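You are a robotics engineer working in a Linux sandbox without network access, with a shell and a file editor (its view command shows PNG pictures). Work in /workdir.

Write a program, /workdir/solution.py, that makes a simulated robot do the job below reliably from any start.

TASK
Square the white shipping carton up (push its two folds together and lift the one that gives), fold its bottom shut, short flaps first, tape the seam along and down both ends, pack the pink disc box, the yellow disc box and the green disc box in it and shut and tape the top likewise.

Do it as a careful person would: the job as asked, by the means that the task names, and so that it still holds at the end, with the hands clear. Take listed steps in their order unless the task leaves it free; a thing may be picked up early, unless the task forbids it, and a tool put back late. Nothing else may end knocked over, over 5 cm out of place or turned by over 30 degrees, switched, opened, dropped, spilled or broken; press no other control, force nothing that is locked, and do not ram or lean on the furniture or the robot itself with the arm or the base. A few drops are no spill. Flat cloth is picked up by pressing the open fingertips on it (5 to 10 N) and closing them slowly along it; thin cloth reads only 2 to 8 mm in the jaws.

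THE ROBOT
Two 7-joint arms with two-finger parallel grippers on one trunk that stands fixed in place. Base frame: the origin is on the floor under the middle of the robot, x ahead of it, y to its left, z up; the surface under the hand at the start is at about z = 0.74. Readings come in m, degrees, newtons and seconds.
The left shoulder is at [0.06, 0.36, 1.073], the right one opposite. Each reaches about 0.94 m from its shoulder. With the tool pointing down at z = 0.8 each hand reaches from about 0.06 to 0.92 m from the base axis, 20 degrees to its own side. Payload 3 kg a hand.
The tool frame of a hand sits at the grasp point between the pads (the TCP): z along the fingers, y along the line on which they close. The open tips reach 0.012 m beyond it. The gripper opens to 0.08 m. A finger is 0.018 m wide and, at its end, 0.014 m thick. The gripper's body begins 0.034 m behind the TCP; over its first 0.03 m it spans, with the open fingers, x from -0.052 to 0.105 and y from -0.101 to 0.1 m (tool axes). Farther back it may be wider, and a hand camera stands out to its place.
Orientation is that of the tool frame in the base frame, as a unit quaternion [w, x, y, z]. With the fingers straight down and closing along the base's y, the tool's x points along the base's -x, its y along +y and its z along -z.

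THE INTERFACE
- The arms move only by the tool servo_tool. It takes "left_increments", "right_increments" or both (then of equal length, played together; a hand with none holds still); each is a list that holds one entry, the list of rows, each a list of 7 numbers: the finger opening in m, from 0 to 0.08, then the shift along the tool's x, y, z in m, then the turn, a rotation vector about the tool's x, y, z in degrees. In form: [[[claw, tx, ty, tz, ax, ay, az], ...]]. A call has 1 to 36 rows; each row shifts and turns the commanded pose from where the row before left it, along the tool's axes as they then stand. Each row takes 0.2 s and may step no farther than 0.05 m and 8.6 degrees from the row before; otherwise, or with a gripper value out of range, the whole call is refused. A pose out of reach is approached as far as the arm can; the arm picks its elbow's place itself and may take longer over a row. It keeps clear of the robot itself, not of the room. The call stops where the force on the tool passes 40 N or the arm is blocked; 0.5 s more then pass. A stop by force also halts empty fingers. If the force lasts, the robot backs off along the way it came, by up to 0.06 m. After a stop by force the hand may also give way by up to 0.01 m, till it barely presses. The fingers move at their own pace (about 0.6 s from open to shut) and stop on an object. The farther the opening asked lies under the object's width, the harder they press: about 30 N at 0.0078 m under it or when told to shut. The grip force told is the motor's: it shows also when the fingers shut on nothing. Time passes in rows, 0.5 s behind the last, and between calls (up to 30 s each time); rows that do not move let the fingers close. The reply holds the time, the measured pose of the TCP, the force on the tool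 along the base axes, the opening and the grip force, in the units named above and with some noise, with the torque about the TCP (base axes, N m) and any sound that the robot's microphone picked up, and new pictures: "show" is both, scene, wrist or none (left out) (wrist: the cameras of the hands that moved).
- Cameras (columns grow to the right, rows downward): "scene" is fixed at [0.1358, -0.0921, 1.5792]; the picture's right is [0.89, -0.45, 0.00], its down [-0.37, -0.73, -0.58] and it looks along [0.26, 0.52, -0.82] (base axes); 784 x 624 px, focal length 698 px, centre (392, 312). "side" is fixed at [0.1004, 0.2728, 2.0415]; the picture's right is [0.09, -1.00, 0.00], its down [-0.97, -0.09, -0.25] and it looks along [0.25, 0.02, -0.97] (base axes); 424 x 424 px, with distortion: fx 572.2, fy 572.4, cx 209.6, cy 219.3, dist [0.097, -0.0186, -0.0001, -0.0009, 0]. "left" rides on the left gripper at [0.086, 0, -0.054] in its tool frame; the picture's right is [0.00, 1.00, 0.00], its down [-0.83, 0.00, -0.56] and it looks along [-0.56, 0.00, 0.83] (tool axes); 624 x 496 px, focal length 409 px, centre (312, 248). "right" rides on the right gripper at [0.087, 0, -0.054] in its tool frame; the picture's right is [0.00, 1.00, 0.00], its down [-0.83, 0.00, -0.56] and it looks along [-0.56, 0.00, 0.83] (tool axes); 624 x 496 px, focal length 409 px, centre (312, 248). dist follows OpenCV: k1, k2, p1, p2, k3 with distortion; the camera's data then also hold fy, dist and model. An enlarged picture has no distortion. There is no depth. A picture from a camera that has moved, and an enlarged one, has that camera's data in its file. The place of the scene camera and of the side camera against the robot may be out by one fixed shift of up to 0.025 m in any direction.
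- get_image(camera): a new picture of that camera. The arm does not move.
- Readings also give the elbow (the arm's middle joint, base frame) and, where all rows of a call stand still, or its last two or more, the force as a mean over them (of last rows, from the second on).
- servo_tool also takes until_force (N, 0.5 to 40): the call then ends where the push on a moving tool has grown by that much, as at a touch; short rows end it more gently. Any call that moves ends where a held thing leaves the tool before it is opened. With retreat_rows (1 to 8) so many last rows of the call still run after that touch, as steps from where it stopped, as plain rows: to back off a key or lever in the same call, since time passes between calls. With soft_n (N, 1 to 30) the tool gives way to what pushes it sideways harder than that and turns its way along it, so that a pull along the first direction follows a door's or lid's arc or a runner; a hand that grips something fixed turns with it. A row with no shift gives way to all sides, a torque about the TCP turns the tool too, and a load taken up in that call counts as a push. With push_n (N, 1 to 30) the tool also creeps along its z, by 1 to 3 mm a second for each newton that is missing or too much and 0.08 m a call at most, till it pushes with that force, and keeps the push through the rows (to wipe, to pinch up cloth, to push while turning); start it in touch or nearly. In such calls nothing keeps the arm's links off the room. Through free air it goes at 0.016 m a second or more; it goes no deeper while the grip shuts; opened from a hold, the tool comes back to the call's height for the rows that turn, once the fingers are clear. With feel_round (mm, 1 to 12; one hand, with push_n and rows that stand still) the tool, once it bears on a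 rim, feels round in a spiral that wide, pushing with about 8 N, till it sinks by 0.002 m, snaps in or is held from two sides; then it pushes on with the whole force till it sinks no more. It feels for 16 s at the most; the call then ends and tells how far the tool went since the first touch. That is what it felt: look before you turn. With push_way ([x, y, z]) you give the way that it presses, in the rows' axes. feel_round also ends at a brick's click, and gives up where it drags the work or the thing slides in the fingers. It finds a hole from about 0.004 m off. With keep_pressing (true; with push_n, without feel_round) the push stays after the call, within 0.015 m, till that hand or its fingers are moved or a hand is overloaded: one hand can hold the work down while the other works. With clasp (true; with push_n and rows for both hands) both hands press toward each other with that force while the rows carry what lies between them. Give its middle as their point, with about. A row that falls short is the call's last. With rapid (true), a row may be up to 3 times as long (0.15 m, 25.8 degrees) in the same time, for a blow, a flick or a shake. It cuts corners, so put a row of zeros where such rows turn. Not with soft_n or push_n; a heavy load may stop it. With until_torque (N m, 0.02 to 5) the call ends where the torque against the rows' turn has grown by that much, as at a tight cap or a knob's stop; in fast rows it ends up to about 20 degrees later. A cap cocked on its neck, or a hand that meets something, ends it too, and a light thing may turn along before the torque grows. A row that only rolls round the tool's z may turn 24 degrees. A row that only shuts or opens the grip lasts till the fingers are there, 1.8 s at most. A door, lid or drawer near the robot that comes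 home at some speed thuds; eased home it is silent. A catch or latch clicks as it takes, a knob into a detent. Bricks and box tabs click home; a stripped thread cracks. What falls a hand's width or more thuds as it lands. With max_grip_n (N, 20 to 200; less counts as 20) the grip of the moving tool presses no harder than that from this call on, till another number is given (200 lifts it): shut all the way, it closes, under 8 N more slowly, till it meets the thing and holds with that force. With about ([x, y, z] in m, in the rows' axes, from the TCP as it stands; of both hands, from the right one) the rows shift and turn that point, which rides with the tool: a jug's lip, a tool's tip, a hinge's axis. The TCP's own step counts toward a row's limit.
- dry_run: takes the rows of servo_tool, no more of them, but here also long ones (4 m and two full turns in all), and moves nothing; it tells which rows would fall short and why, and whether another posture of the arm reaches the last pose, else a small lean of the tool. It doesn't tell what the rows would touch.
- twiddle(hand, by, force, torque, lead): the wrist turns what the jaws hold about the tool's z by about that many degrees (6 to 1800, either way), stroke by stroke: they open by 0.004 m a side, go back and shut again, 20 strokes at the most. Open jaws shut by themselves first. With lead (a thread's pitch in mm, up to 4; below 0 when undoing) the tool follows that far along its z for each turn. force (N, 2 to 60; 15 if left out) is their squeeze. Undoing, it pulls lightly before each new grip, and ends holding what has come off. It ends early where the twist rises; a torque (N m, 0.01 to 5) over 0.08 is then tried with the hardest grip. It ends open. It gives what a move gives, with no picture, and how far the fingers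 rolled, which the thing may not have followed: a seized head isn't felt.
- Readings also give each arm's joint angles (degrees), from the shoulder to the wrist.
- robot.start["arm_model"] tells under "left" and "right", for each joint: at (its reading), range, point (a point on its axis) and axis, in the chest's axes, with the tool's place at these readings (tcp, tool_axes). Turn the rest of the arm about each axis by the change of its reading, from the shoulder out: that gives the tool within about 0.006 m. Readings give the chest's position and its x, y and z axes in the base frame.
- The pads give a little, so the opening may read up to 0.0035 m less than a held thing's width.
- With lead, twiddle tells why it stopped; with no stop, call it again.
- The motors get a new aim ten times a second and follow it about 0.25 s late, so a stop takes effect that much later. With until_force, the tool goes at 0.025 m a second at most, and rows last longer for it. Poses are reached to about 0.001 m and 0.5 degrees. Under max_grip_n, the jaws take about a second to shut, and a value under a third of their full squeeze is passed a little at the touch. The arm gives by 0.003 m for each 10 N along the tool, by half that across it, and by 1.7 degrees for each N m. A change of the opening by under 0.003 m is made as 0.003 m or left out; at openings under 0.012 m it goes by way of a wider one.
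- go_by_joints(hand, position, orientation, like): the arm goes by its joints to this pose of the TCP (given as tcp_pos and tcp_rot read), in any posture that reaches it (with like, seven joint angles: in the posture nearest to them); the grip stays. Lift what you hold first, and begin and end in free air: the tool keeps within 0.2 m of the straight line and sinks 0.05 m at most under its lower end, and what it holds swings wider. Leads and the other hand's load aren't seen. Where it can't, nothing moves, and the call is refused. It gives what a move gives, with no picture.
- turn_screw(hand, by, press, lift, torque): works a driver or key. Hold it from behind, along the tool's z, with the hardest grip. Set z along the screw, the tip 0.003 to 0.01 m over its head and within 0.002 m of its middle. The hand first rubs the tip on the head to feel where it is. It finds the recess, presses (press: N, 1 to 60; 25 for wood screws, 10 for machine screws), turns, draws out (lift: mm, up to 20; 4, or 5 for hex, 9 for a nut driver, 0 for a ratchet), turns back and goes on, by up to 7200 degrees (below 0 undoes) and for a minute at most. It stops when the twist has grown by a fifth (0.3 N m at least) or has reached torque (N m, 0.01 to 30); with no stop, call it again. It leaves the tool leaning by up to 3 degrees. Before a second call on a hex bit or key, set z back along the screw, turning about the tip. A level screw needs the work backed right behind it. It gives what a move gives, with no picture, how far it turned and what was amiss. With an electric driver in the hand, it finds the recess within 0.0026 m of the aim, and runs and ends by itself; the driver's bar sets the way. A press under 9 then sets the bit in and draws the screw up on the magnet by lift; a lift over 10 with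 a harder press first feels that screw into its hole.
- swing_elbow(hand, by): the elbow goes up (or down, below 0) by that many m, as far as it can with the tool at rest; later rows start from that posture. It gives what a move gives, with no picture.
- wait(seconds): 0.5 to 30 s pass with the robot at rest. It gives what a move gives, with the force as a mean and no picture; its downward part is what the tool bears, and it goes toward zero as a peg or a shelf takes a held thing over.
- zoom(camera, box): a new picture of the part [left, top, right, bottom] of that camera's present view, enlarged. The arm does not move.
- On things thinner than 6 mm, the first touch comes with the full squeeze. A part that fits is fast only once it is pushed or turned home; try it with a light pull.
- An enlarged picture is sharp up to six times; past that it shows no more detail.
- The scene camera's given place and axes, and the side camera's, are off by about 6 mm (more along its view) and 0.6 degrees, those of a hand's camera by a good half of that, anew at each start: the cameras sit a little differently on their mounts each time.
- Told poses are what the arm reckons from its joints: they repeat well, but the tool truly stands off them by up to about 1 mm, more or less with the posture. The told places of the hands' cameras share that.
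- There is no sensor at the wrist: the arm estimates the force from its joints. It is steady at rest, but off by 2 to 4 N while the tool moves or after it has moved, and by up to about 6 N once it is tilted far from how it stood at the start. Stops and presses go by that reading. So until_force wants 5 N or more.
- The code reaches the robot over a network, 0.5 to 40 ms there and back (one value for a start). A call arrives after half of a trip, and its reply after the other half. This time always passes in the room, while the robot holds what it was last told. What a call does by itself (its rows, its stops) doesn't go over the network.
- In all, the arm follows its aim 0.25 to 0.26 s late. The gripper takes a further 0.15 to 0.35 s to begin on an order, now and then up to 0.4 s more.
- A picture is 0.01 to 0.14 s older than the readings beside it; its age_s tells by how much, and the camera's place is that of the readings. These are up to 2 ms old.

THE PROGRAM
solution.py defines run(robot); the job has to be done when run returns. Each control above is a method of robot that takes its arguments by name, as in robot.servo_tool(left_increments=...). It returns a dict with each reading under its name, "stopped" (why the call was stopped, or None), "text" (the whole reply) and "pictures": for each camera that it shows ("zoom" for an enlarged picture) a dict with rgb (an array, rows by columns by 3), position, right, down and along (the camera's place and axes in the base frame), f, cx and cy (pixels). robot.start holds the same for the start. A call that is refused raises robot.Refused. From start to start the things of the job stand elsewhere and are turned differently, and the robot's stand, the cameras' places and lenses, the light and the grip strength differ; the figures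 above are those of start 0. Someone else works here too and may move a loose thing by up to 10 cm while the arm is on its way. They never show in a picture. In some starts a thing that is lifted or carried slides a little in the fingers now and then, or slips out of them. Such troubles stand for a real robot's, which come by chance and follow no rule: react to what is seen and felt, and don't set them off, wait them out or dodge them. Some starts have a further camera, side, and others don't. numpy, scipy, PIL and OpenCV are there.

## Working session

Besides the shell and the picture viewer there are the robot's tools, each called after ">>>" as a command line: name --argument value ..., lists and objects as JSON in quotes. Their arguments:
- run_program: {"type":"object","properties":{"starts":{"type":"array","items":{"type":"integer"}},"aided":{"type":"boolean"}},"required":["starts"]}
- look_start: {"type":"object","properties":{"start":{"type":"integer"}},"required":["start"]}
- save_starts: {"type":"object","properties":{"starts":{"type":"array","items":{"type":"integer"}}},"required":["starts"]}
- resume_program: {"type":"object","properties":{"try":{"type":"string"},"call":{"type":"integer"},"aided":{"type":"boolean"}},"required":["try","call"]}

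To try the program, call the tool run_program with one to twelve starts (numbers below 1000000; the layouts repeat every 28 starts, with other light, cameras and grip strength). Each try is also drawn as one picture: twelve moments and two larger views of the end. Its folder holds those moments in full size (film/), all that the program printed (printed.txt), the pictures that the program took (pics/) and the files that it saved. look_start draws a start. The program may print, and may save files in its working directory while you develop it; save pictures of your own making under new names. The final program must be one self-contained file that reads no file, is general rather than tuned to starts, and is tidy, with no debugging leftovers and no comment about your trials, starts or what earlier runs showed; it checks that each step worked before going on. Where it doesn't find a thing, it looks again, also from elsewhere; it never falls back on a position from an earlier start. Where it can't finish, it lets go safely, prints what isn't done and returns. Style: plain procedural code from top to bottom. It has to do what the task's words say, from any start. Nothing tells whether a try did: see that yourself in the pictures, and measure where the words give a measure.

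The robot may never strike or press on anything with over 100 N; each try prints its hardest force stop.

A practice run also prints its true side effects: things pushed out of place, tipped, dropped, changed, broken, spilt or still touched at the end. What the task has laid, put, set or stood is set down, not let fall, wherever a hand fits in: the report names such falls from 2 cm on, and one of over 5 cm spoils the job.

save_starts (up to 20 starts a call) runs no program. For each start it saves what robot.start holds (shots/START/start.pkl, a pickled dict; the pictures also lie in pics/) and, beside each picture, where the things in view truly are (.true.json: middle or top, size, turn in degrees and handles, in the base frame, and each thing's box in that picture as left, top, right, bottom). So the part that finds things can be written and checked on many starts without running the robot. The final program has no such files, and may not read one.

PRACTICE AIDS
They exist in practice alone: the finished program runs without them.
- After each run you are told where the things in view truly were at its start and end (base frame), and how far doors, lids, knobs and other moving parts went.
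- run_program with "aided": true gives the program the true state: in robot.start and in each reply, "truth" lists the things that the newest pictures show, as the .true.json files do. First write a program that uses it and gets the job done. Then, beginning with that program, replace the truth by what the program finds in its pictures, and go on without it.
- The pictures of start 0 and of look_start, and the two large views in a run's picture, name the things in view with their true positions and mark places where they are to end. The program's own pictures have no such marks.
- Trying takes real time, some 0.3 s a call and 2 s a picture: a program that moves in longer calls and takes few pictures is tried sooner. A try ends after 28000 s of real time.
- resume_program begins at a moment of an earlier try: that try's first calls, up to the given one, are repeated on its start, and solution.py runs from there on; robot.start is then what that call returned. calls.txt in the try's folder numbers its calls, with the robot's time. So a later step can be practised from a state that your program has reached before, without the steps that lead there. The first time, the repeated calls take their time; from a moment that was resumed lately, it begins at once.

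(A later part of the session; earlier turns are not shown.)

```bash
cd /workdir && cat src/see.py
```

```text
# ---------------------------------------------------------------- pictures

WOOD = np.array([0.14, 0.23])
# Each paint: the middle of its log(red / green) and log(green / blue), and how far they stray.
PAINTS = {'wood': (0.14, 0.23, 0.06, 0.09), 'white': (-0.01, -0.02, 0.07, 0.08), 'pink': (0.27, 0.01, 0.09, 0.09),
          'yellow': (0.11, 0.5, 0.08, 0.12), 'green': (-0.26, 0.2, 0.11, 0.08), 'orange': (0.38, 0.64, 0.13, 0.22),
          'red': (0.85, 0.05, 0.35, 0.16)}


def prepare(camera, picture):
    """A view: the camera's data, and the picture as two hues and a lightness.
    A camera's colour cast is the one under which its first picture shows the most white together with the most wood."""
    logs = np.log(cv2.GaussianBlur(picture['rgb'].astype(np.float32), (0, 0), 0.7) + 8)
    tone = np.dstack([logs[..., 0] - logs[..., 1], logs[..., 1] - logs[..., 2], logs.mean(2) - np.percentile(logs.mean(2), 70)])
    if camera not in S['casts']:
        hues, bins = tone[tone[..., 2] > -0.4][:, :2], np.linspace(-0.255, 0.255, 52)
        white, wood = (cv2.GaussianBlur(np.histogram2d(*(hues - paint).T, bins)[0], (0, 0), 2) for paint in (0, WOOD))
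        S['casts'][camera] = np.array(np.unravel_index((wood * np.sqrt(white)).argmax(), wood.shape)) * 0.01 - 0.25
    tone[..., :2] -= S['casts'][camera]
    if camera in HANDS:
        tone[378:] = np.nan
    told = np.array(picture['position']), np.column_stack([picture[k] for k in ('right', 'down', 'along')])
    return mounted(dict(camera=camera, told=told, f=picture['f'], centre=np.array([picture['cx'], picture['cy']]) - 0.5,
                        tone=tone), S['mounts'])


def mounted(view, mounts):
    """The view as it truly stands, given how far each hand's camera is shifted and turned on its mount."""
    mount = mounts[HANDS.index(view['camera'])] if view['camera'] in HANDS else np.zeros(6)
    origin, axes = view['told']
    return dict(view, origin=origin + axes @ mount[:3], axes=axes @ Rotation.from_rotvec(mount[3:], degrees=True).as_matrix())


def project(view, points):
    seen = (points - view['origin']) @ view['axes']
    return view['centre'] + view['f'] * seen[..., :2] / np.maximum(seen[..., 2:], 1e-3)


def lookup(image, pixels):
    """The image's values at the pixels, nan outside it."""
    flat = pixels.reshape(-1, 2).astype(np.float32)
    padded = np.pad(flat, ((0, -len(flat) % 1024), (0, 0))).reshape(-1, 1024, 2)
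    values = cv2.remap(image, padded, None, cv2.INTER_LINEAR, borderValue=(np.nan,) * 3)
    return values.reshape(padded.size // 2, -1)[:len(flat)].reshape(pixels.shape[:-1] + image.shape[2:])


def likeness(tone, paint):
    a, b, da, db = PAINTS[paint]
    return 1 / (1 + (((tone[..., 0] - a) / da) ** 2 + ((tone[..., 1] - b) / db) ** 2) ** 2)


def find_table(views):
    """The table's near corner at the wall and its direction, from the larger patches of wood in view. None if there is too little."""
    x, y = np.meshgrid(np.arange(0.1, 1.15, 0.005), np.arange(-0.8, 0.8, 0.005), indexing='ij')
    cells = np.dstack([x, y, np.full_like(x, TABLE)])
    tones = [lookup(view['tone'], project(view, cells)) for view in views]
    wood = np.any([(likeness(tone, 'wood') > 0.4) & (tone[..., 2] > -0.8) for tone in tones], 0)
    wood = cv2.morphologyEx(np.uint8(wood), cv2.MORPH_OPEN, np.ones((9, 9)))
    patches = cv2.connectedComponents(cv2.dilate(wood, np.ones((15, 15))))[1] * wood
    cells = cells[np.bincount(patches.ravel())[patches] * wood > 900]
    if len(cells) < 2000:
        return None
    found = []
    for yaw in np.arange(-60, 60.1, 0.5):
        ahead, left = cells @ heading(yaw), cells @ heading(yaw + 90)
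        near, far_left = np.percentile(ahead, 0.3), np.percentile(left, 99.7)
        snug = np.exp((near - ahead) / 0.03).sum() + np.exp((left - far_left) / 0.03).sum()
        found.append((snug * (near > 0 and far_left > S['left'][0] @ heading(yaw + 90)), *(near * heading(yaw) + far_left * heading(yaw + 90))[:2], yaw))
    return np.array(max(found)[1:])


# ---------------------------------------------------------------- shapes: painted flat faces, in a thing's own axes

LENGTH, WIDTH, DEPTH, FLAP = 0.1015, 0.0715, 0.1, 0.07
BOX, LYING_BOX = np.array([0.038, 0.016, 0.038]), np.array([0.038, 0.038, 0.016])
HUB, MIRROR = np.array([0.0375, 0.0095, 0.0525]), np.array([1, -1, 1])
PLATE = np.array([(0.143, -0.047, 0), (0.138, -0.056, 0), (-0.043, -0.031, 0), (-0.039, 0.023, 0), (0.064, 0.023, 0)])
ON_EDGE = {'tape gun on its roller': 0.0456 * heading(83), 'tape gun on its roll': 0.049 * heading(-68)}
COLOURS = ('pink', 'yellow', 'green')
BOXES = {form + colour: half for colour in COLOURS for form, half in (('', BOX), ('fallen ', LYING_BOX))}


def panel(paint, middle, a, b):
    return paint, middle + np.array([a + b, b - a, -a - b, a - b])


def block(paint, middle, half):
    x, y, z = np.diag(half)
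    return [panel(paint, middle + c, a, b) for c, a, b in ((z, x, y), (x, y, z), (-x, y, z), (y, x, z), (-y, x, z))]


def disc(paint, middle, radius):
    return paint, middle + radius * np.array([heading(a) for a in range(0, 360, 20)])


def box_shape(name):
    return lambda: block(name.split()[-1], BOXES[name][2] * Z, BOXES[name])


def gun_shape():
    """The handle, the tape roll and its hub. The gun's x points from the handle to the roller."""
    return block('red', np.array([-0.087, -0.018, 0.0285]), (0.065, 0.0095, 0.016)) + [
        disc('orange', HUB, 0.0545), disc('red', HUB + 0.001 * Z, 0.037)]


def fallen_gun_shape():
    """The gun on its other face, with its grey side plate on top."""
    return block('red', np.array([-0.097, 0.018, 0.021]), (0.055, 0.0095, 0.016)) + [
        ('white', PLATE * MIRROR + 0.058 * Z), disc('orange', HUB * MIRROR, 0.0545), disc('red', HUB * MIRROR + 0.001 * Z, 0.037)]


def on_edge(points, name, tilt=90):
    """Points of the gun as it is tilted up from its plate, to stand on the end of its handle and on its roller or its roll."""
    foot = -ON_EDGE[name]
    return foot + (points - foot) @ rot(np.cross(Z, foot), tilt).T


def edgewise_gun_shape(name):
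    faces = gun_shape() + [disc('orange', HUB - 0.047 * Z, 0.0545), ('wood', PLATE)]
    return lambda: [(paint, on_edge(corners, name)) for paint, corners in faces]


def leaflet_shape():
    up = 0.1485 * (cos(63) * X + sin(63) * Z)
    return [panel('white', up, up, 0.21 * Y)]


def table_shape():
    """The table's top, from its near corner at the wall."""
    return [panel('wood', np.array([0.75, -0.75, 0]), 0.75 * X, 0.75 * Y)]


def flat_shape():
    """The flat carton's upper layer: the short wall on the left, the long one on the right, and their flaps."""
    return [panel('white', np.array([x, y, z]), deep * X, (half - 0.003 * (x != 0)) * Y)
            for y, z, half in ((0.1003, 0.0086, 0.07), (-0.07, 0.0115, 0.1003))
            for x, deep in ((-0.085, 0.035), (0, 0.05), (0.085, 0.035))]


def carton_shape(lying, shut):
    """The opened carton, standing or lying with its mouth toward -x, its other end shut or not.
    Its pose goes on with its skew and with how far the mouth's flaps are folded in: the short ones, then the long ones."""
    def shape(skew, *angles):
        if lying:
            mouth, long, wide = -X, rot(X, -skew) @ Z, Y
            rim = LENGTH * long[2] * Z + DEPTH / 2 * mouth
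        else:
            mouth, long, wide = Z, X, heading(90 - skew)
            rim = (DEPTH + (0.001 if shut else FLAP)) * Z
        faces = [panel('white', rim - DEPTH * mouth, LENGTH * long, WIDTH * wide)] * shut
        walls = [(k * LENGTH * long, WIDTH * wide, 0.0035) for k in (1, -1)] + [(k * WIDTH * wide, LENGTH * long, 0) for k in (1, -1)]
        for (out, side, drop), angle in zip(walls, angles):
            inward, narrow = -unit(out - unit(side) * (out @ unit(side))), side - 0.0042 * unit(side)
            flap = FLAP / 2 * (cos(angle) * mouth + sin(angle) * inward)
            faces += [panel('white', rim + out - (DEPTH + drop) / 2 * mouth, (DEPTH - drop) / 2 * mouth, side),
                      panel('white', rim + out - drop * mouth + flap, flap, narrow)]
            faces += [panel('white', rim + out - (DEPTH + FLAP / 2) * mouth, FLAP / 2 * mouth, narrow)] * (not shut)
        return faces
    return shape


def placed(points, pose):
    """Points of a thing in the base frame; its pose is x, y and its turn."""
    return points @ rot(Z, pose[2]).T + (pose[0], pose[1], TABLE)


def faces_at(shape, pose):
    return [(paint, placed(corners, pose)) for paint, corners in shape(*pose[3:])]


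def hidden(view, points, faces):
    rays, covered = points - view['origin'], np.zeros(len(points), bool)
    for _, corners in faces:
        sides = np.roll(corners, -1, 0) - corners
        normal = np.cross(sides[0], sides[1])
        share = (corners[0] - view['origin']) @ normal / (rays @ normal + 1e-15)
        inward = np.cross(normal, sides)
        covered |= (share < 0.999) & ((view['origin'] + share[:, None] * rays) @ inward.T > (corners * inward).sum(1)).all(1)
    return covered


# ---------------------------------------------------------------- fitting shapes to views

def edge_marks(faces):
    """Marks along all edges: the two corners that each lies between, how far along, and its face."""
    marks, first = [], 0
    for k, (_, corners) in enumerate(faces):
        for i, side in enumerate(np.roll(corners, -1, 0) - corners):
            count = int(np.ceil(np.linalg.norm(side) / 0.009))
            marks += [(first + i, first + (i + 1) % len(corners), (j + 0.5) / count, k) for j in range(count)]
        first += len(corners)
    return [np.array(column) for column in zip(*marks)]


def mark_points(faces, marks):
    corners = np.vstack([corners for _, corners in faces])
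    sides = corners[marks[1]] - corners[marks[0]]
    return corners[marks[0]] + marks[2][:, None] * sides, sides


def match_edges(view, faces, marks, reach):
    """For the marks in view: their numbers, their outward normals, the best edge within so many pixels, and how clear it is."""
    points, sides = mark_points(faces, marks)
    inner = np.array([corners.mean(0) for _, corners in faces])[marks[3]] - points
    inner = points + 0.003 * inner / np.linalg.norm(inner, axis=1, keepdims=True)
    pixels = project(view, points)
    tangents = project(view, points + 0.01 * sides) - pixels
    tangents /= np.linalg.norm(tangents, axis=1, keepdims=True) + 1e-9
    normals = tangents[:, ::-1] * (1, -1)
    normals *= np.where(((pixels - project(view, inner)) * normals).sum(1, keepdims=True) < 0, -1, 1)
    steps = np.arange(-reach - 4, reach + 3)
    lines = pixels[:, None] + steps[:, None] * normals[:, None]
    tone = np.mean([lookup(view['tone'], lines + k * tangents[:, None]) for k in (-1.5, 0, 1.5)], 0)
    seen = np.flatnonzero(~np.isnan(tone).any((1, 2)) & ~hidden(view, inner, faces))
    tone = tone[seen]
    slope = np.linalg.norm((tone[:, 4:] - tone[:, 2:-2]) * (1.3, 1.3, 1), axis=2)
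    before, here, after = slope[:, :-2], slope[:, 1:-1], slope[:, 2:]
    paints = np.array([paint for paint, _ in faces])[marks[3][seen]]
    painted = np.zeros(here.shape)
    for paint in set(paints):
        painted[paints == paint] = likeness(tone[paints == paint, 1:2 * reach + 2], paint)
    clear = here ** 2 / (here ** 2 + 0.08 ** 2) * (0.2 + 0.8 * painted) * (here >= before) * (here >= after)
    best = (np.arange(len(seen)), (clear * np.exp(-(steps[4:-2] / (reach + 1)) ** 2)).argmax(1))
    shift = best[1] - reach + np.clip((after - before)[best] / (2 * (2 * here - before - after)[best] + 1e-6), -0.5, 0.5)
    return seen, normals[seen], pixels[seen] + shift[:, None] * normals[seen], clear[best]


def agreement(views, shape, pose, reach=2):
    """A score for how well the shape's edges in view lie on edges, and the share of them that do."""
    faces = faces_at(shape, pose)
    clear = np.concatenate([match_edges(view, faces, edge_marks(faces), reach)[3] for view in views])
    return (clear - 0.35).sum(), clear.sum() / max(len(clear), 30)


def pull_onto_edges(state, spread, prior, sights, reaches):
    """Changes the state till shapes' edges lie on those in the views. sights(state) lists views, each with a shape's faces.
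    The state is taken to be within the spread of the prior, or of where it stands if there is none."""
    marks = [edge_marks(faces) for _, faces in sights(state)]
    for reach in reaches:
        matches = [match_edges(view, faces, mark, reach) for (view, faces), mark in zip(sights(state), marks)]
        weights = np.concatenate([match[3] for match in matches]) / 8

        def misses(at):
            return np.concatenate([((project(view, mark_points(faces, mark)[0][seen]) - pixels) * normals).sum(1)
                                   for (view, faces), mark, (seen, normals, pixels, _) in zip(sights(at), marks, matches)])

        miss, change = misses(state), np.zeros(len(state))
        J = np.column_stack([(misses(state + step / 50) - miss) * 50 for step in np.diag(spread)])
        for width in (reach, reach * 0.7, reach * 0.5, reach * 0.4):
            weighted = J.T * weights / (1 + ((miss + J @ change) / width) ** 2) ** 2
            change = -np.linalg.solve(weighted @ J + np.eye(len(state)), weighted @ miss + np.nan_to_num((state - prior) / spread))
        state = state + change * spread
    return state


def refine(views, shape, pose, reaches=(14, 9, 6, 4, 3)):
    spread = np.array([0.02, 0.02, 10, 2, 4, 4, 4, 4][:len(pose)])
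    return pull_onto_edges(np.array(pose, float), spread, np.r_[[np.nan] * 3, pose[3:]],
                           lambda at: [(view, faces) for faces in [faces_at(shape, at)] for view in views], reaches)


def calibrate(views, things):
    """Finds the mounts of the hands' cameras under which all views agree on the things, each a shape and its pose."""
    def sights(state):
        shapes = [faces_at(shape, pose) for (shape, _), pose in zip(things, state[12:].reshape(-1, 3))]
        return [(view, faces) for view in [mounted(view, state[:12].reshape(2, 6)) for view in views] for faces in shapes]

    state = np.concatenate([*S['mounts'], *(pose for _, pose in things)])
    spread = np.array(([0.002] * 3 + [0.22] * 3) * 2 + [0.02, 0.02, 10] * len(things))
    state = pull_onto_edges(state, spread, np.r_[np.zeros(12), state[12:] * np.nan], sights, (10, 8, 6, 4, 3, 3))
    S['mounts'] = state[:12].reshape(2, 6)
    return state[12:].reshape(-1, 3)


def spots_on(faces):
    return [(paint, corners.mean(0) + share * (corner - corners.mean(0)))
            for paint, corners in faces for corner in corners[::len(corners) // 4] for share in (0.45, 0.85)]


def search(views, spots, places, turns, count=5):
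    """The places and turns, well apart, at which a thing's spots (paint, point) show their paints best."""
    scores = np.zeros((len(turns), len(places)))
    for view, paint in [(view, paint) for view in views for paint in {paint for paint, _ in spots}]:
        shows = cv2.GaussianBlur(likeness(view['tone'], paint) * (view['tone'][..., 2] > -1.5), (0, 0), 1.5) - 0.3
        points = np.array([point for name, point in spots if name == paint])
        for k, turn in enumerate(turns):
            scores[k] += np.nansum(lookup(shows, project(view, places[:, None] + points @ rot(Z, turn).T)), 1)
    poses = []
    for _ in range(count):
        k, i = np.unravel_index(scores.argmax(), scores.shape)
        poses.append([*places[i, :2], turns[k]])
        scores[np.ix_(np.abs(wrap(turns - turns[k])) < 25, np.linalg.norm(places - places[i], axis=1) < 0.035)] = -np.inf
    return poses


def best_fit(views, shape, poses):
    """The best of the poses once refined, after nudges that get it off any wrong edges."""
    def best(tries):
        return max((refine(views, shape, at) for at in tries), key=lambda at: agreement(views, shape, at))

    pose = best(poses)
    nudges = [np.r_[0.014 * heading(pose[2] + a)[:2], 0] for a in (0, 90, 180, 270)] + [(0, 0, a) for a in (-9, 0, 9)]
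    return best([np.r_[pose[:3] + nudge, pose[3:]] for nudge in nudges])


def fit_flaps(views, shape, pose, flaps):
    """Tries each of these flaps at all its angles."""
    for k in flaps:
        tries = [np.r_[pose[:k], angle, pose[k + 1:]] for angle in np.r_[pose[k], -80:91:6]]
        pose = max(tries, key=lambda at: agreement(views, shape, at, 3)[0] - 3 * (at[k] != pose[k]))
    return refine(views, shape, pose, (6, 4, 3))


def table_places(step, near=0.0, far=0.62):
    a, b = np.meshgrid(np.arange(near, far, step), np.arange(0, 1.0, step))
    return S['corner'] + a.reshape(-1, 1) * S['inward'] - b.reshape(-1, 1) * np.cross(Z, S['inward'])


def wood_at(xs, ys):
    return [('wood', np.array([x, y, 0])) for x in xs for y in ys]


SHAPES = {name: box_shape(name) for name in BOXES} | {name: edgewise_gun_shape(name) for name in ON_EDGE}
SHAPES.update({'tape gun': gun_shape, 'fallen tape gun': fallen_gun_shape, 'leaflet': leaflet_shape, 'flat carton': flat_shape,
               'lying sleeve': carton_shape(True, False), 'standing sleeve': carton_shape(False, False),
               'lying carton': carton_shape(True, True), 'standing carton': carton_shape(False, True)})
THINGS = COLOURS + ('tape gun', 'leaflet', 'flat carton')
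SPOTS = {name: spots_on(SHAPES[name]()) for name in BOXES}
SPOTS['leaflet'] = [('white', np.array([z / 2, y, z])) for z in (0.015, 0.06) for y in np.linspace(-0.19, 0.19, 7)] \
    + wood_at([-0.02], np.linspace(-0.2, 0.2, 7)) + wood_at([0.01], [-0.235, 0.235])
SPOTS['flat carton'] = spots_on(flat_shape()) + 2 * wood_at([-0.14, 0.14], [-0.15, -0.05, 0.05, 0.15]) \
    + 2 * wood_at([-0.1, 0, 0.1], [-0.19, 0.19])
SPOTS['tape gun'] = spots_on(gun_shape()[::6]) + [('orange', HUB + 0.046 * heading(a)) for a in range(0, 360, 45)]
SPOTS['fallen tape gun'] = spots_on(fallen_gun_shape()[:6:5]) \
    + [('orange', HUB * MIRROR + 0.046 * heading(a)) for a in range(-140, -30, 20)]
for form in ON_EDGE:
    SPOTS[form] = [('red', on_edge(np.array([x, -0.018, z]), form)) for x in np.linspace(-0.14, -0.05, 4) for z in (0.02, 0.037)] \
        + [('orange', on_edge(HUB - z * Z + 0.05 * heading(azimuth(ON_EDGE[form]) + a), form))
           for z in (0.008, 0.04) for a in range(-75, 76, 30)]


def spot(name, guess, views):
    """The pose at which the views show a thing best, its score and the share of its edges that they show there.
    The opened carton, being as white as the leaflet, is only looked for near the guess."""
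    shape, places, turns = SHAPES[name], table_places(0.013), np.arange(0, 180 if name in BOXES else 360, 10)
    if name == 'leaflet':
        places, turns = table_places(0.013, 0.3, 0.65), azimuth(S['inward']) + np.arange(-30, 31, 5)
    if name in SPOTS:
        poses = search(views, SPOTS[name], places, turns, 6)
    else:
        places = places[(np.linalg.norm(places[:, :2] - guess[:2], axis=1) < 0.14) & (room(places[:, None], ['leaflet']) > 0.07)]
        poses = search(views, spots_on(shape(*guess[3:])), places, guess[2] + np.arange(-40, 41, 10), 6)
        poses = [np.r_[pose, guess[3:]] for pose in poses]
    pose = best_fit(views, shape, poses + [guess] * (guess is not None))
    return (pose,) + agreement(views, shape, pose)
```

```bash
cd /workdir && cat src/paths.py; cat gv.py; cat src/dev.py | sed -n 1,113p
```

```text
# ---------------------------------------------------------------- the hands' paths, for a carton that lies or stands at a pose

def smooth(keys, steps):
    """The rows of keys, with so many put between them that no column changes by more than its step."""
    keys, rows = np.array(keys, float), []
    for a, b in zip(keys, keys[1:]):
        count = max(1, int(np.ceil((np.abs(b - a) / steps).max())))
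        rows += [a + (b - a) * (i + 1) / count for i in range(count)]
    return [keys[0]] + rows


def site(pose, height=0.0):
    """The point so high over a pose, and the ways ahead and to the left there."""
    return placed(height * Z, pose), heading(pose[2]), heading(pose[2] + 90)


def if_far(allowance):
    """An allowance that is made only where the work is far from the left arm."""
    return allowance * (S['lead'] == 'right')


def rim_height(packed):
    return DEPTH + (0.001 if packed else FLAP)


def fold_poses(flat, opened, lean, squeeze, shift):
    """Both hands on the folds, the sleeve opened and its lower long wall leaning by so many degrees on the edge that stays down."""
    middle, _, left = site(flat)
    apex = middle + (shift - 0.03) * left
    first = apex + (0.2 * cos(lean) - squeeze / 2) * left + (0.2 * sin(lean) + 0.0047) * Z
    second = apex - (0.14 * cos(opened - lean) - squeeze / 2) * left + (0.14 * sin(opened - lean) + 0.003) * Z
    return (tip_at(first, frame(leaning(-left, max(0, opened - lean - 22)), -left), 0.04, (0.009, 0, 0.0085)),
            tip_at(second, frame(leaning(left, min(0.55 * lean, 30, 20 + (opened - lean) / 2)), -left), 0.04, (-0.009, 0, 0.005)))


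def fold_paths(flat, keys, steps=(4, 3, 0.0033, 0.01)):
    return [list(path) for path in zip(*(fold_poses(flat, *key) for key in smooth(keys, steps)))]


OPENING = [(2, 0, -0.02, 0), (2, 0, 0.017, 0), (6, 0, 0.021, 0), (12, 0, 0.019, 0), (20, 0, 0.016, 0), (45, 25, 0.01, 0),
           (90, 53, 0.004, 0.02), (128, 68, 0.003, 0.04)]
EASING = [OPENING[-1], (105, 72, 0.002, 0.1), (85, 72, 0, 0.12), (75, 70, -0.004, 0.12)]


def standing_path(lying, place, shut, pitch):
    """A hand pinches the lying carton's right long flap, and turns it up about its middle on the way to its place.
    The steeper it points down, the lower it takes the flap, to stay clear of the short flap on top.
    Hanging from that flap, a skewed sleeve sags nearly square."""
    middle, ahead, left = site(lying, LENGTH * cos(lying[3]))
    up = rot(ahead, -lying[3]) @ Z
    pinch = middle - WIDTH * left + np.interp(pitch, (25, 45), (0.062, 0.035)) * up - (DEPTH / 2 + FLAP - 0.018) * ahead
    grip = frame(ahead * cos(pitch) - up * sin(pitch), up)

    def carried(share, height):
        turn = rot(Z, wrap(place[2] - lying[2]) * share) @ rot(left, 90 * share) @ rot(ahead, lying[3] * share)
        centre = middle + (placed(0.75 * WIDTH * sin(lying[3]) * X, place) - middle) * share
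        return np.array([*centre[:2], TABLE + height]) + turn @ (pinch - middle), turn @ grip, 0.0

    def lowest(share):
        return LENGTH * cos(90 * share) + (rim_height(shut) - DEPTH / 2) * sin(90 * share)

    swing = [carried(0, lowest(0) + 0.025)] + [carried(s, lowest(s) + 0.025) for s in np.linspace(0.1, 1, 10)]
    return [(pinch - 0.05 * ahead, grip, 0.06), (pinch, grip, 0.06)] + swing + [carried(1, lowest(1)), carried(1, lowest(1) + 0.05)[:2] + (0.04,)]


def standing_paths(lying, place, shut):
    return [(hand, standing_path(lying, place, shut, pitch)) for hand in HANDS[::-1] for pitch in (25, 35, 45)]


def short_flap_path(pose, packed, end, deepest):
    """Shut fingers behind the short flap at an end. The hand is turned so that its camera misses the long flap."""
    rim, ahead, _ = site(pose, rim_height(packed) - 0.0035)
    inward, path = -end * ahead, []
    aside = SIDE[S['lead']] * np.cross(inward, Z)
    for angle in range(-20, deepest + 1, 5):
        axes = rot(np.cross(inward, Z), 15 + 15 * np.clip(angle / 90, 0, 1)) @ frame(-Z, aside * cos(24) - inward * sin(24))
        flap, behind = sin(angle) * inward + cos(angle) * Z, sin(angle) * Z - cos(angle) * inward
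        path.append(tip_at(rim - LENGTH * inward + 0.05 * flap + 0.016 * behind + 0.01 * aside, axes, 0.0, (0, 0, 0.003)))
    return path


LONG_FLAP_WAY = [(0, 0.0695), (0.0176, 0.0657), (0.0338, 0.0585), (0.0467, 0.0467), (0.051, 0.032), (0.05, 0.018), (0.048, 0.0085)]
SPREAD_FLAP_WAY = [(-0.09, 0.032), (-0.055, 0.032), (-0.035, 0.048), (-0.016, 0.062)]
SPREADING_WAY = [(0.017, 0.052), (0, 0.051), (-0.02, 0.045), (-0.035, 0.031), (-0.045, 0.01), (-0.045, -0.014)]


def long_flap_paths(pose, packed):
    """The lead hand's pose on the short flaps with its way from there, its way over its long flap, and the other hand's."""
    rim, _, left = site(pose, rim_height(packed))
    way, own = (SPREAD_FLAP_WAY if packed else [(-0.03, 0.069)]) + LONG_FLAP_WAY, SIDE[S['lead']] * left
    first, second = ([tip_at(rim + (WIDTH - inward) * out + height * Z, frame(leaning(-out, 45), out), 0.08)
                      for inward, height in way] for out in (-own, own))
    keeping = tip_at(rim + 0.038 * own - 0.006 * Z, frame(-Z, own), 0.08)
    return [keeping, raised(keeping, 0.1), raised(second[0], 0.11 - way[0][1])], second, first


def spreading_paths(pose):
    rim, _, left = site(pose, rim_height(True))
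    return [[tip_at(rim + (WIDTH - inward) * out + height * Z, frame(leaning(-out, 15 + if_far(10)), out), 0.0)
             for inward, height in SPREADING_WAY] for out in (left, -left)]


ROLLER = np.array([0.141, -0.0505, 0.029])
GRIP = np.array([-0.031, -0.0185, 0.032]), frame(leaning(X, -12), -X)
WALL_HEIGHTS = (-0.008, -0.025, -0.04)
DOWN = WALL_HEIGHTS[-1]


def gun_grasp(gun):
    return placed(GRIP[0] - 0.008 * X, gun), rot(Z, gun[2]) @ GRIP[1], 0.046


def gun_peek(name, gun, grasp):
    """The pose near a grasp from which the hand sees most of the gun."""
    up, ahead = (0.15, 0.15) if 'fallen' in name else (0.11, 0.05)
    return moved(grasp, up * Z + ahead * heading(gun[2]))


def turning_path(gun, place, side):
    """The fingers hold the end of the fallen gun's handle like a hinge. They raise it about its roller end till it hangs,
    take it to the place, lean it forward and lay it down on its right face. The hand's camera is on one side or the other."""
    def hinge(pose, face, angle, lean, lift=0.0):
        way, handle = heading(pose[2]), rot(Y, angle) @ (-0.288, -0.018 * face, 0.028)
        return placed(handle + (0.153, 0, lift), pose), frame(leaning(way, lean), side * face * way), 0.0

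    up = [hinge(gun, -1, angle, 0) for angle in range(0, 71, 10)] + [hinge(gun, -1, 84, 15, 0.09)]
    down = [hinge(place, 1, 78, 35, 0.09)] + [hinge(place, 1, angle, 0.45 * angle) for angle in range(78, -1, -13)]
    return [up[0][:2] + (0.046,)] + up[1:] + down


def roll_grasp(name, gun, tilt, lean):
    """Jaws across the top of the roll, with the gun tilted so far toward standing on an edge."""
    up = unit(ON_EDGE[name])
    ahead = unit(X - up * up[0])
    point, axes = HUB - 0.0245 * Z + 0.04 * up - 0.012 * ahead, frame(ahead * sin(lean) - up * cos(lean), -ahead)
    return placed(on_edge(point, name, tilt), gun), rot(Z, gun[2]) @ rot(np.cross(up, Z), tilt) @ axes, 0.0


def gun_press(gun, askew, lean, off):
    """Open fingertips on top of the gun, over its roll or so far off its middle."""
    way = heading(gun[2] + askew)
    point = placed(np.array([0.033, 0, 0.057]), gun) - off * way
    return tip_at(point, frame(leaning(way, lean), way), 0.026, TIP - 0.009 * np.sign(lean) * X)


def rolling(top, ahead, way, height, lean):
    """The hand pose that puts the roller's axle so far toward the seam's near end and so high over it, the gun leaning that way."""
    right = np.cross(ahead, Z)
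    axes = rot(right, lean) @ np.column_stack([-Z, ahead, right])
    return top - way * ahead + height * Z + axes @ (GRIP[0] - ROLLER), axes @ GRIP[1], 0.0


def taping_path(pose, packed):
    """The right hand's way in outline, in step with holding_path."""
    top, ahead, _ = site(pose, rim_height(packed) + 0.0015)
    keys = [(-0.13, DOWN, 5), (-0.1, 0.01, 5)] + [(0, 0.01, -18)] * 6
    return [rolling(top, ahead, *key) for key in keys + [(0.1, 0.01, 36), (0.12, -0.01, 76), (0.115, DOWN, 76), (0.115, DOWN, 30)]]


def holding_path(pose, packed):
    """The left hand presses astride the seam at its near end, and later, out of the gun's way, beside the tape."""
    top, ahead, left = site(pose, rim_height(packed) - 0.0025)
    near = tip_at(top - 0.075 * ahead + if_far(20) * 0.00015 * Z, frame(leaning(ahead, if_far(20)), -ahead), 0.045)
    side = tip_at(top + 0.03 * ahead + 0.052 * left, frame(leaning(-left, 40), left), 0.05, (0.009, 0, 0.012))
    return [near, raised(near, 0.06), (near[0] + 0.08 * Z + 0.17 * left + 0.02 * ahead, near[1], 0.05),
            (side[0] + 0.08 * Z + 0.08 * left,) + side[1:], raised(side, 0.02), side]


def clasp_poses(pose, place, tilt, lift, press, steep):
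    """Both hands with the edge of a pad on a long wall, as only the pads grip card; their other fingers are over the shut end.
    The carton is tilted toward its far end by so many degrees, and as far on its way to the place.
    While it is upright, the wrists are so steeply above and behind the pads."""
    at = np.array(pose[:3]) + np.r_[np.subtract(place[:2], pose[:2]), wrap(place[2] - pose[2])] * tilt / 90
    middle, ahead, left = site(at, (DEPTH / 2 + FLAP) * cos(tilt) + (LENGTH + 0.0015) * sin(tilt) + lift)
    point, wrist = (rot(left, tilt) @ v for v in (0.022 * Z - 0.015 * ahead, sin(steep) * Z - cos(steep) * ahead))
    poses = []
    for inward in (-left, left):
        R = frame(inward * cos(33) - wrist * sin(33), np.cross(wrist, left))
        poses.append(tip_at(middle + point + (press - WIDTH - 0.0015) * inward, R, 0.08, (0, -0.04 * np.sign(R[:, 1] @ wrist), 0.012)))
    return poses


def lying_place(work):
    return np.r_[placed(if_far(0.025 * Y - 0.015 * X), work)[:2], work[2] + if_far(18)]


def clasping_paths(pose, steep):
    return [[moved(beside, 0.1 * Z + 0.05 * heading(pose[2])), beside] for beside in clasp_poses(pose, pose, 0, 0, -0.025, steep)]


def tipping_paths(pose, place, press, steep=50):
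    keys = [(tilt, 0.006) for tilt in range(0, 91, 10)] + [(90, -0.001)]
    return [list(path) for path in zip(*(clasp_poses(pose, place, *key, press, steep) for key in keys))]


def tipping_outline(pose, place, steep=50):
    return [first + path[::3] for first, path in zip(clasping_paths(pose, steep), tipping_paths(pose, place, 0, steep))]


SLOTS = [(0.036, 0.027), (0.036, -0.027), (-0.036, 0.027), (-0.036, -0.027)]
BOX_GRIP = 2 * BOX[2] - 0.005
PEEK = 0.06


def slot_pose(pose, slot):
    """The hand holds a box, a little off its middle, on the carton's floor, with its camera inside the flaps."""
    return placed(np.array([*slot, 0.0062 + BOX_GRIP]), pose), frame(-Z, -np.sign(slot[0]) * heading(pose[2])), 0.0


def box_grasp(box, askew=0, off=0.012, lean=0):
    way = heading(box[2] + askew)
    return placed(np.array([off, 0, BOX_GRIP]), box), frame(leaning(way, lean), way), 0.08 if askew else 0.056


def top_press(box, askew, lean):
    """Open fingertips on top of a lying box."""
    way = heading(box[2] + askew)
    return tip_at(placed(2 * LYING_BOX[2] * Z, box), frame(leaning(way, lean), way), 0.036, TIP - 0.009 * (lean > 0) * X)


def edge_grasp(box):
    """The hand leans back over an edge of a lying box, and takes it across its whole width."""
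    return placed(np.array([-0.023, 0, 0.021]), box), frame(leaning(heading(box[2]), 45), heading(box[2])), 0.08


def righting_path(box, place):
    """That edge is turned to the top on the way to the place."""
    grasp, middle = edge_grasp(box), placed(LYING_BOX[2] * Z, box)

    def carried(share, height):
        turn = rot(Z, share * (place[2] - box[2])) @ rot(heading(box[2] + 90), 90 * share)
        return placed(height * Z, box + share * (place - box)) + turn @ (grasp[0] - middle), turn @ grasp[1], 0.0

    return [grasp] + [carried(share, 0.13) for share in np.linspace(0, 1, 6)] + [carried(1, BOX[2])]
"""gv.py folder n [n...]: draws the noted poses into the looks of a run -> v/a.png"""
import sys,os; os.environ['OMP_NUM_THREADS']='1'
from vis import *
for f in ('paths','room'): exec(open('src/%s.py'%f).read())
def getg(folder,n):
    pics,T,K=pickle.load(open('runs/%s/g%02d.pkl'%(folder,n),'rb')); S.update(K)
    return [dict(prepare(c,p),rgb=p['rgb']) for c,p in pics.items() if c in HANDS],T
if __name__=='__main__':
    out=[]
    for n in sys.argv[2:]:
        V,T=getg(sys.argv[1],int(n.rstrip('-')))
        out+=draw(V,[] if n.endswith('-') else [(SHAPES[k],p) for k,p in S['at'].items() if k in SHAPES])
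    if len(out)%2: out.append(out[0]*0)
    cv2.imwrite('v/a.png',np.vstack([np.hstack(out[i:i+2])[100:] for i in range(0,len(out),2)]))


import pickle, time, builtins
_LOG = open('log.txt', 'w')
def print(*a):
    t = ' '.join(str(x) for x in a)
    if t.startswith(('Trouble', 'It has not', 'Cannot', 'The hands stay')): t = 'SNAG ' + t
    if t.startswith('Not done'): t = 'FAILED ' + t[10:].split(';')[0]
    if t.startswith('The carton is packed'): t = 'DONE t=%.0f' % S['reply']['time_s']
    _LOG.write(t + '\n'); _LOG.flush()
def I(v): return ','.join('%d' % round(x) for x in v)
KNOWN = ('time_s', 'left_', 'right_', 'chest', 'left joints allow', 'right joints allow', 'stops so far', 'hardest press', 'force stops')
def trace(hands, rows):
    r = S['reply']; S['calls'] = S.get('calls', 0) + 1
    if 'wall' in S:
        gap = (S['wall'][1] - arm_balls('left', joints('left')[None])[0] @ S['wall'][0] - BALL_RADII)[LINKS:WRIST].min()
        if 'left' in hands and (gap < 0.025 or S.get('qlog')): print('     ?? t=%.1f wall gap %d q=%s p=%s' % (r['time_s'], gap * 1e3, I(joints('left')), I(measured('left')[0] * 1e3)))
    for h in hands:
        if h in S.get('before', {}) and not r['stopped'] and not S.get('offline'):
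            q, (p, R) = S['before'][h][0][None], S['before'][h][1]
            for row in rows[h + '_increments'][0]:
                p, R = p + R @ row[1:4], R @ Rotation.from_rotvec(row[4:], degrees=True).as_matrix()
                q = arm_solve(h, q, p, R, 2)[0]
            if np.abs(q[0] - joints(h)).max() > 15: print('     ?? t=%.1f %s drift from %s to %s not %s' % (r['time_s'], h, I(S['before'][h][0]), I(joints(h)), I(q[0])))
    for l in r['text'].split('\n'):
        if l and not l.startswith(KNOWN) and not (l.startswith('heard') and 'rip' in l) and 'as much as was asked' not in l: print('     !! t=%.1f' % r['time_s'], l[:130])
def trace_plan(hand, rank, byj, track):
    off = np.abs(track[0] - joints(hand)).max()
    if S.get('plans', 1) and (rank > 1.5 or off > 10 or S.get('plans') == 2 and rank > 0.6): print('   reach', hand, 'rank %.1f' % rank, 'J' if byj else 's', I(track[0]), '->', I(track[-1]), '| now ' + I(joints(hand)) if off > 10 else '')
def note(tag, *hands, q=False):
    r = S['reply']; s = '[%s] t=%.1f' % (tag, r['time_s'])
    for h in hands:
        s += ' | %s p=%s e=%s F=%s' % (h[0].upper(), I(measured(h)[0] * 1000), I((measured(h)[0] - S[h][0]) * 1000), I(force(h)))
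        if S[h][2] < 0.005: s += ' g=%.1f' % (jaws(h) * 1000)
        if q: s += ' q=%s' % I(joints(h))
    print(s)
def save(name, pic):
    cv2.imwrite(name + '.png', pic['rgb'][:, :, ::-1]); pickle.dump(pic, open(name + '.pkl', 'wb'))
def truth(r):
    T = {}
    for t in r.get('truth') or []:
        n = t['name'].replace('white shipping carton', 'C').strip()
        if n == 'disc box': T.setdefault('boxes', []).append(t)
        else: T[n] = t
    return T
def brief(T):
    s = ''
    for k, t in T.items():
        if k != 'boxes' and 'now' in t and abs(t['now']) > 1.5 and k not in ('C back wall',) and not (k == 'C left wall' and 'C right wall' in T): s += ' %s=%.0f' % (''.join(w[0] for w in k.split()[1:]), t['now'])
    for k in S.get('watch', ('C',)):
        for t in (T.get(k, []) if k == 'boxes' else [T[k]] if k in T else []):
            s += ' | %s %s yaw %d tilt %s' % (k[:3], I(np.array(t.get('centre', t.get('top'))) * 1000), t.get('yaw'), t.get('tilt'))
    return s
def snap(tag='', cam='side', keep=True):
    r = S['robot'].get_image(camera=cam); T = truth(r); S['n'] = S.get('n', 0) + 1
    if keep: save('s%02d_%s' % (S['n'], tag), r['pictures'][cam])
    print('   <%s>' % tag + brief(T))
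    return T
def zoomP(cam, P, half, tag):
    c = S.setdefault('cams', {}).get(cam) or S['robot'].get_image(camera=cam)['pictures'][cam]; S['cams'][cam] = c
    d = np.array(P) - c['position']; u = c['cx'] + c['f'] * (d @ c['right']) / (d @ c['along']); v = c['cy'] + c['f'] * (d @ c['down']) / (d @ c['along'])
    r = S['robot'].zoom(camera=cam, box=[max(0, int(u - half)), max(0, int(v - half)), int(u + half), int(v + half)]); S['n'] = S.get('n', 0) + 1
    save('s%02d_%s' % (S['n'], tag), r['pictures']['zoom'])
def resume(robot, start=22):
    s0 = pickle.load(open('/workdir/shots/%d/start.pkl' % start, 'rb'))
    for k in ('arm_model', 'chest position'): robot.start.setdefault(k, s0[k])
    begin(robot)
    for h in HANDS:
        if robot.start[h + '_finger_force'] > 10: S[h] = S[h][:2] + (0.0,)
def true_pose(name, T, guess):
    if name in BOXES and T.get('boxes'):
        b = min(T['boxes'], key=lambda b: np.linalg.norm(np.array(b['centre'][:2]) - guess[:2])); return np.r_[b['centre'][:2], b['yaw']]
    if 'tape gun' in name and 'red tape gun' in T: return np.r_[T['red tape gun']['centre'][:2], T['red tape gun']['yaw']]
    if name == 'flat carton' and 'C' in T: c = T['C']; return np.r_[(np.array(c['centre']) + 0.07 * heading(c['yaw']))[:2], c['yaw'] + 90]
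    if name.split()[-1] in ('carton', 'sleeve') and 'C' in T and 'C back wall' in T:
        a, b = np.array(T['C']['centre']), np.array(T['C back wall']['centre']); return np.r_[(a + b)[:2] / 2, T['C']['yaw'] if abs(a[2] - b[2]) < .01 and T['C'].get('tilt', 0) % 180 < 45 or 1 else 0]
def judge(name, pose, share, tag='see'):
    T = S.get('T', {}); t = true_pose(name, T, pose); K = np.r_[1e3, 1e3, np.ones(len(pose) - 2)]
    if not S.get('mute'): print('  %s %s %s q%.2f' % (tag, ''.join(w[:4] for w in name.split()), I(pose * K), share), '' if t is None else 'err ' + I(np.r_[(pose[:2] - t[:2]) * 1e3, wrap(pose[2] - t[2], 90)]))
class Spy:
    """keeps the truth and pictures of the newest looks"""
    def __init__(s, robot): s.r = robot; s.last = None
    def __getattr__(s, k):
        f = getattr(s.r, k)
        if k in ('start', 'Refused'): return f
        def g(**a):
            if k == 'servo_tool': S['before'] = {h: (joints(h), measured(h)) for h in HANDS}
            r = f(**a); S['ncalls'] = S.get('ncalls', 0) + 1
            if k == 'get_image':
                if s.last != k: S['T'] = {}; S['g'] = S.get('g', 0) + 1; S['pics'] = {}
                t = truth(r); t['boxes'] = S['T'].get('boxes', []) + t.get('boxes', []); S['T'].update(t); S['pics'].update(r['pictures'])
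                if not S.get('offline'): pickle.dump((S['pics'], S['T'], {k: S.get(k) for k in KEEP}), open('g%02d.pkl' % S['g'], 'wb'))
            s.last = k
            return r
        return g
KEEP = ('at', 'mounts', 'casts', 'inward', 'corner', 'wall', 'work', 'form', 'held', 'lead')
def mark(words):
    k = S['k'] = S['k'] + 1
    if k > LAST: return False
    print('== %d %s t=%.0f call=%d g=%d cpu=%.0f' % (k, words, S['reply']['time_s'], S.get('ncalls', 0), S.get('g', 0), time.process_time()))
    if not S.get('offline'): pickle.dump({n: v for n, v in S.items() if n not in ('robot', 'reply', 'pics', 'gaps', 'cams', 'views')}, open('state%02d.pkl' % k, 'wb'))
    return True
def trouble():
    if 'log' in S: print(S.pop('log'))
    snap('snag', 'scene'); note('snag', 'left', 'right', q=True)
def gun_check():
    if not S.get('guncheck'): return
    t = truth(S['robot'].get_image(camera='right')).get('red tape gun')
    if t: print('   gun: tcp in gun axes', np.round((measured('right')[0] - t['centre']) @ rot(Z, t['yaw']) * 1e3 + (0, 0, 29), 1), 'tilt', t['tilt'], 'yaw off', round(wrap(azimuth(-S['right'][1][:, 0]) - t['yaw']), 1), 'grip', S['reply']['right_finger_force'], 'told', np.round((S['right'][0] - placed(0 * Z, S['at']['tape gun'])) @ rot(Z, S['at']['tape gun'][2]) * 1e3, 1))
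S['guncheck'] = 1
def gun_now():
    t = [truth(S['robot'].get_image(camera=c)).get('red tape gun') for c in ('left', 'right')]; t = t[0] or t[1]
    print('     gun', t and (I(np.array(t['centre']) * 1e3), t['yaw'], t['tilt'], I((np.array(t['handles'][0]) - measured('right')[0]) * 1e3)), 'p', I(measured('right')[0] * 1e3), 'F', I(force('right')), 'g%.1f' % (jaws('right') * 1e3))
```

```bash
cd /workdir && python3 gv.py 115_start99 53 54 55; ls -la v/a.png
```

```text
-rw-r--r-- 1 agent agent 917407 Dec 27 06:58 v/a.png
```

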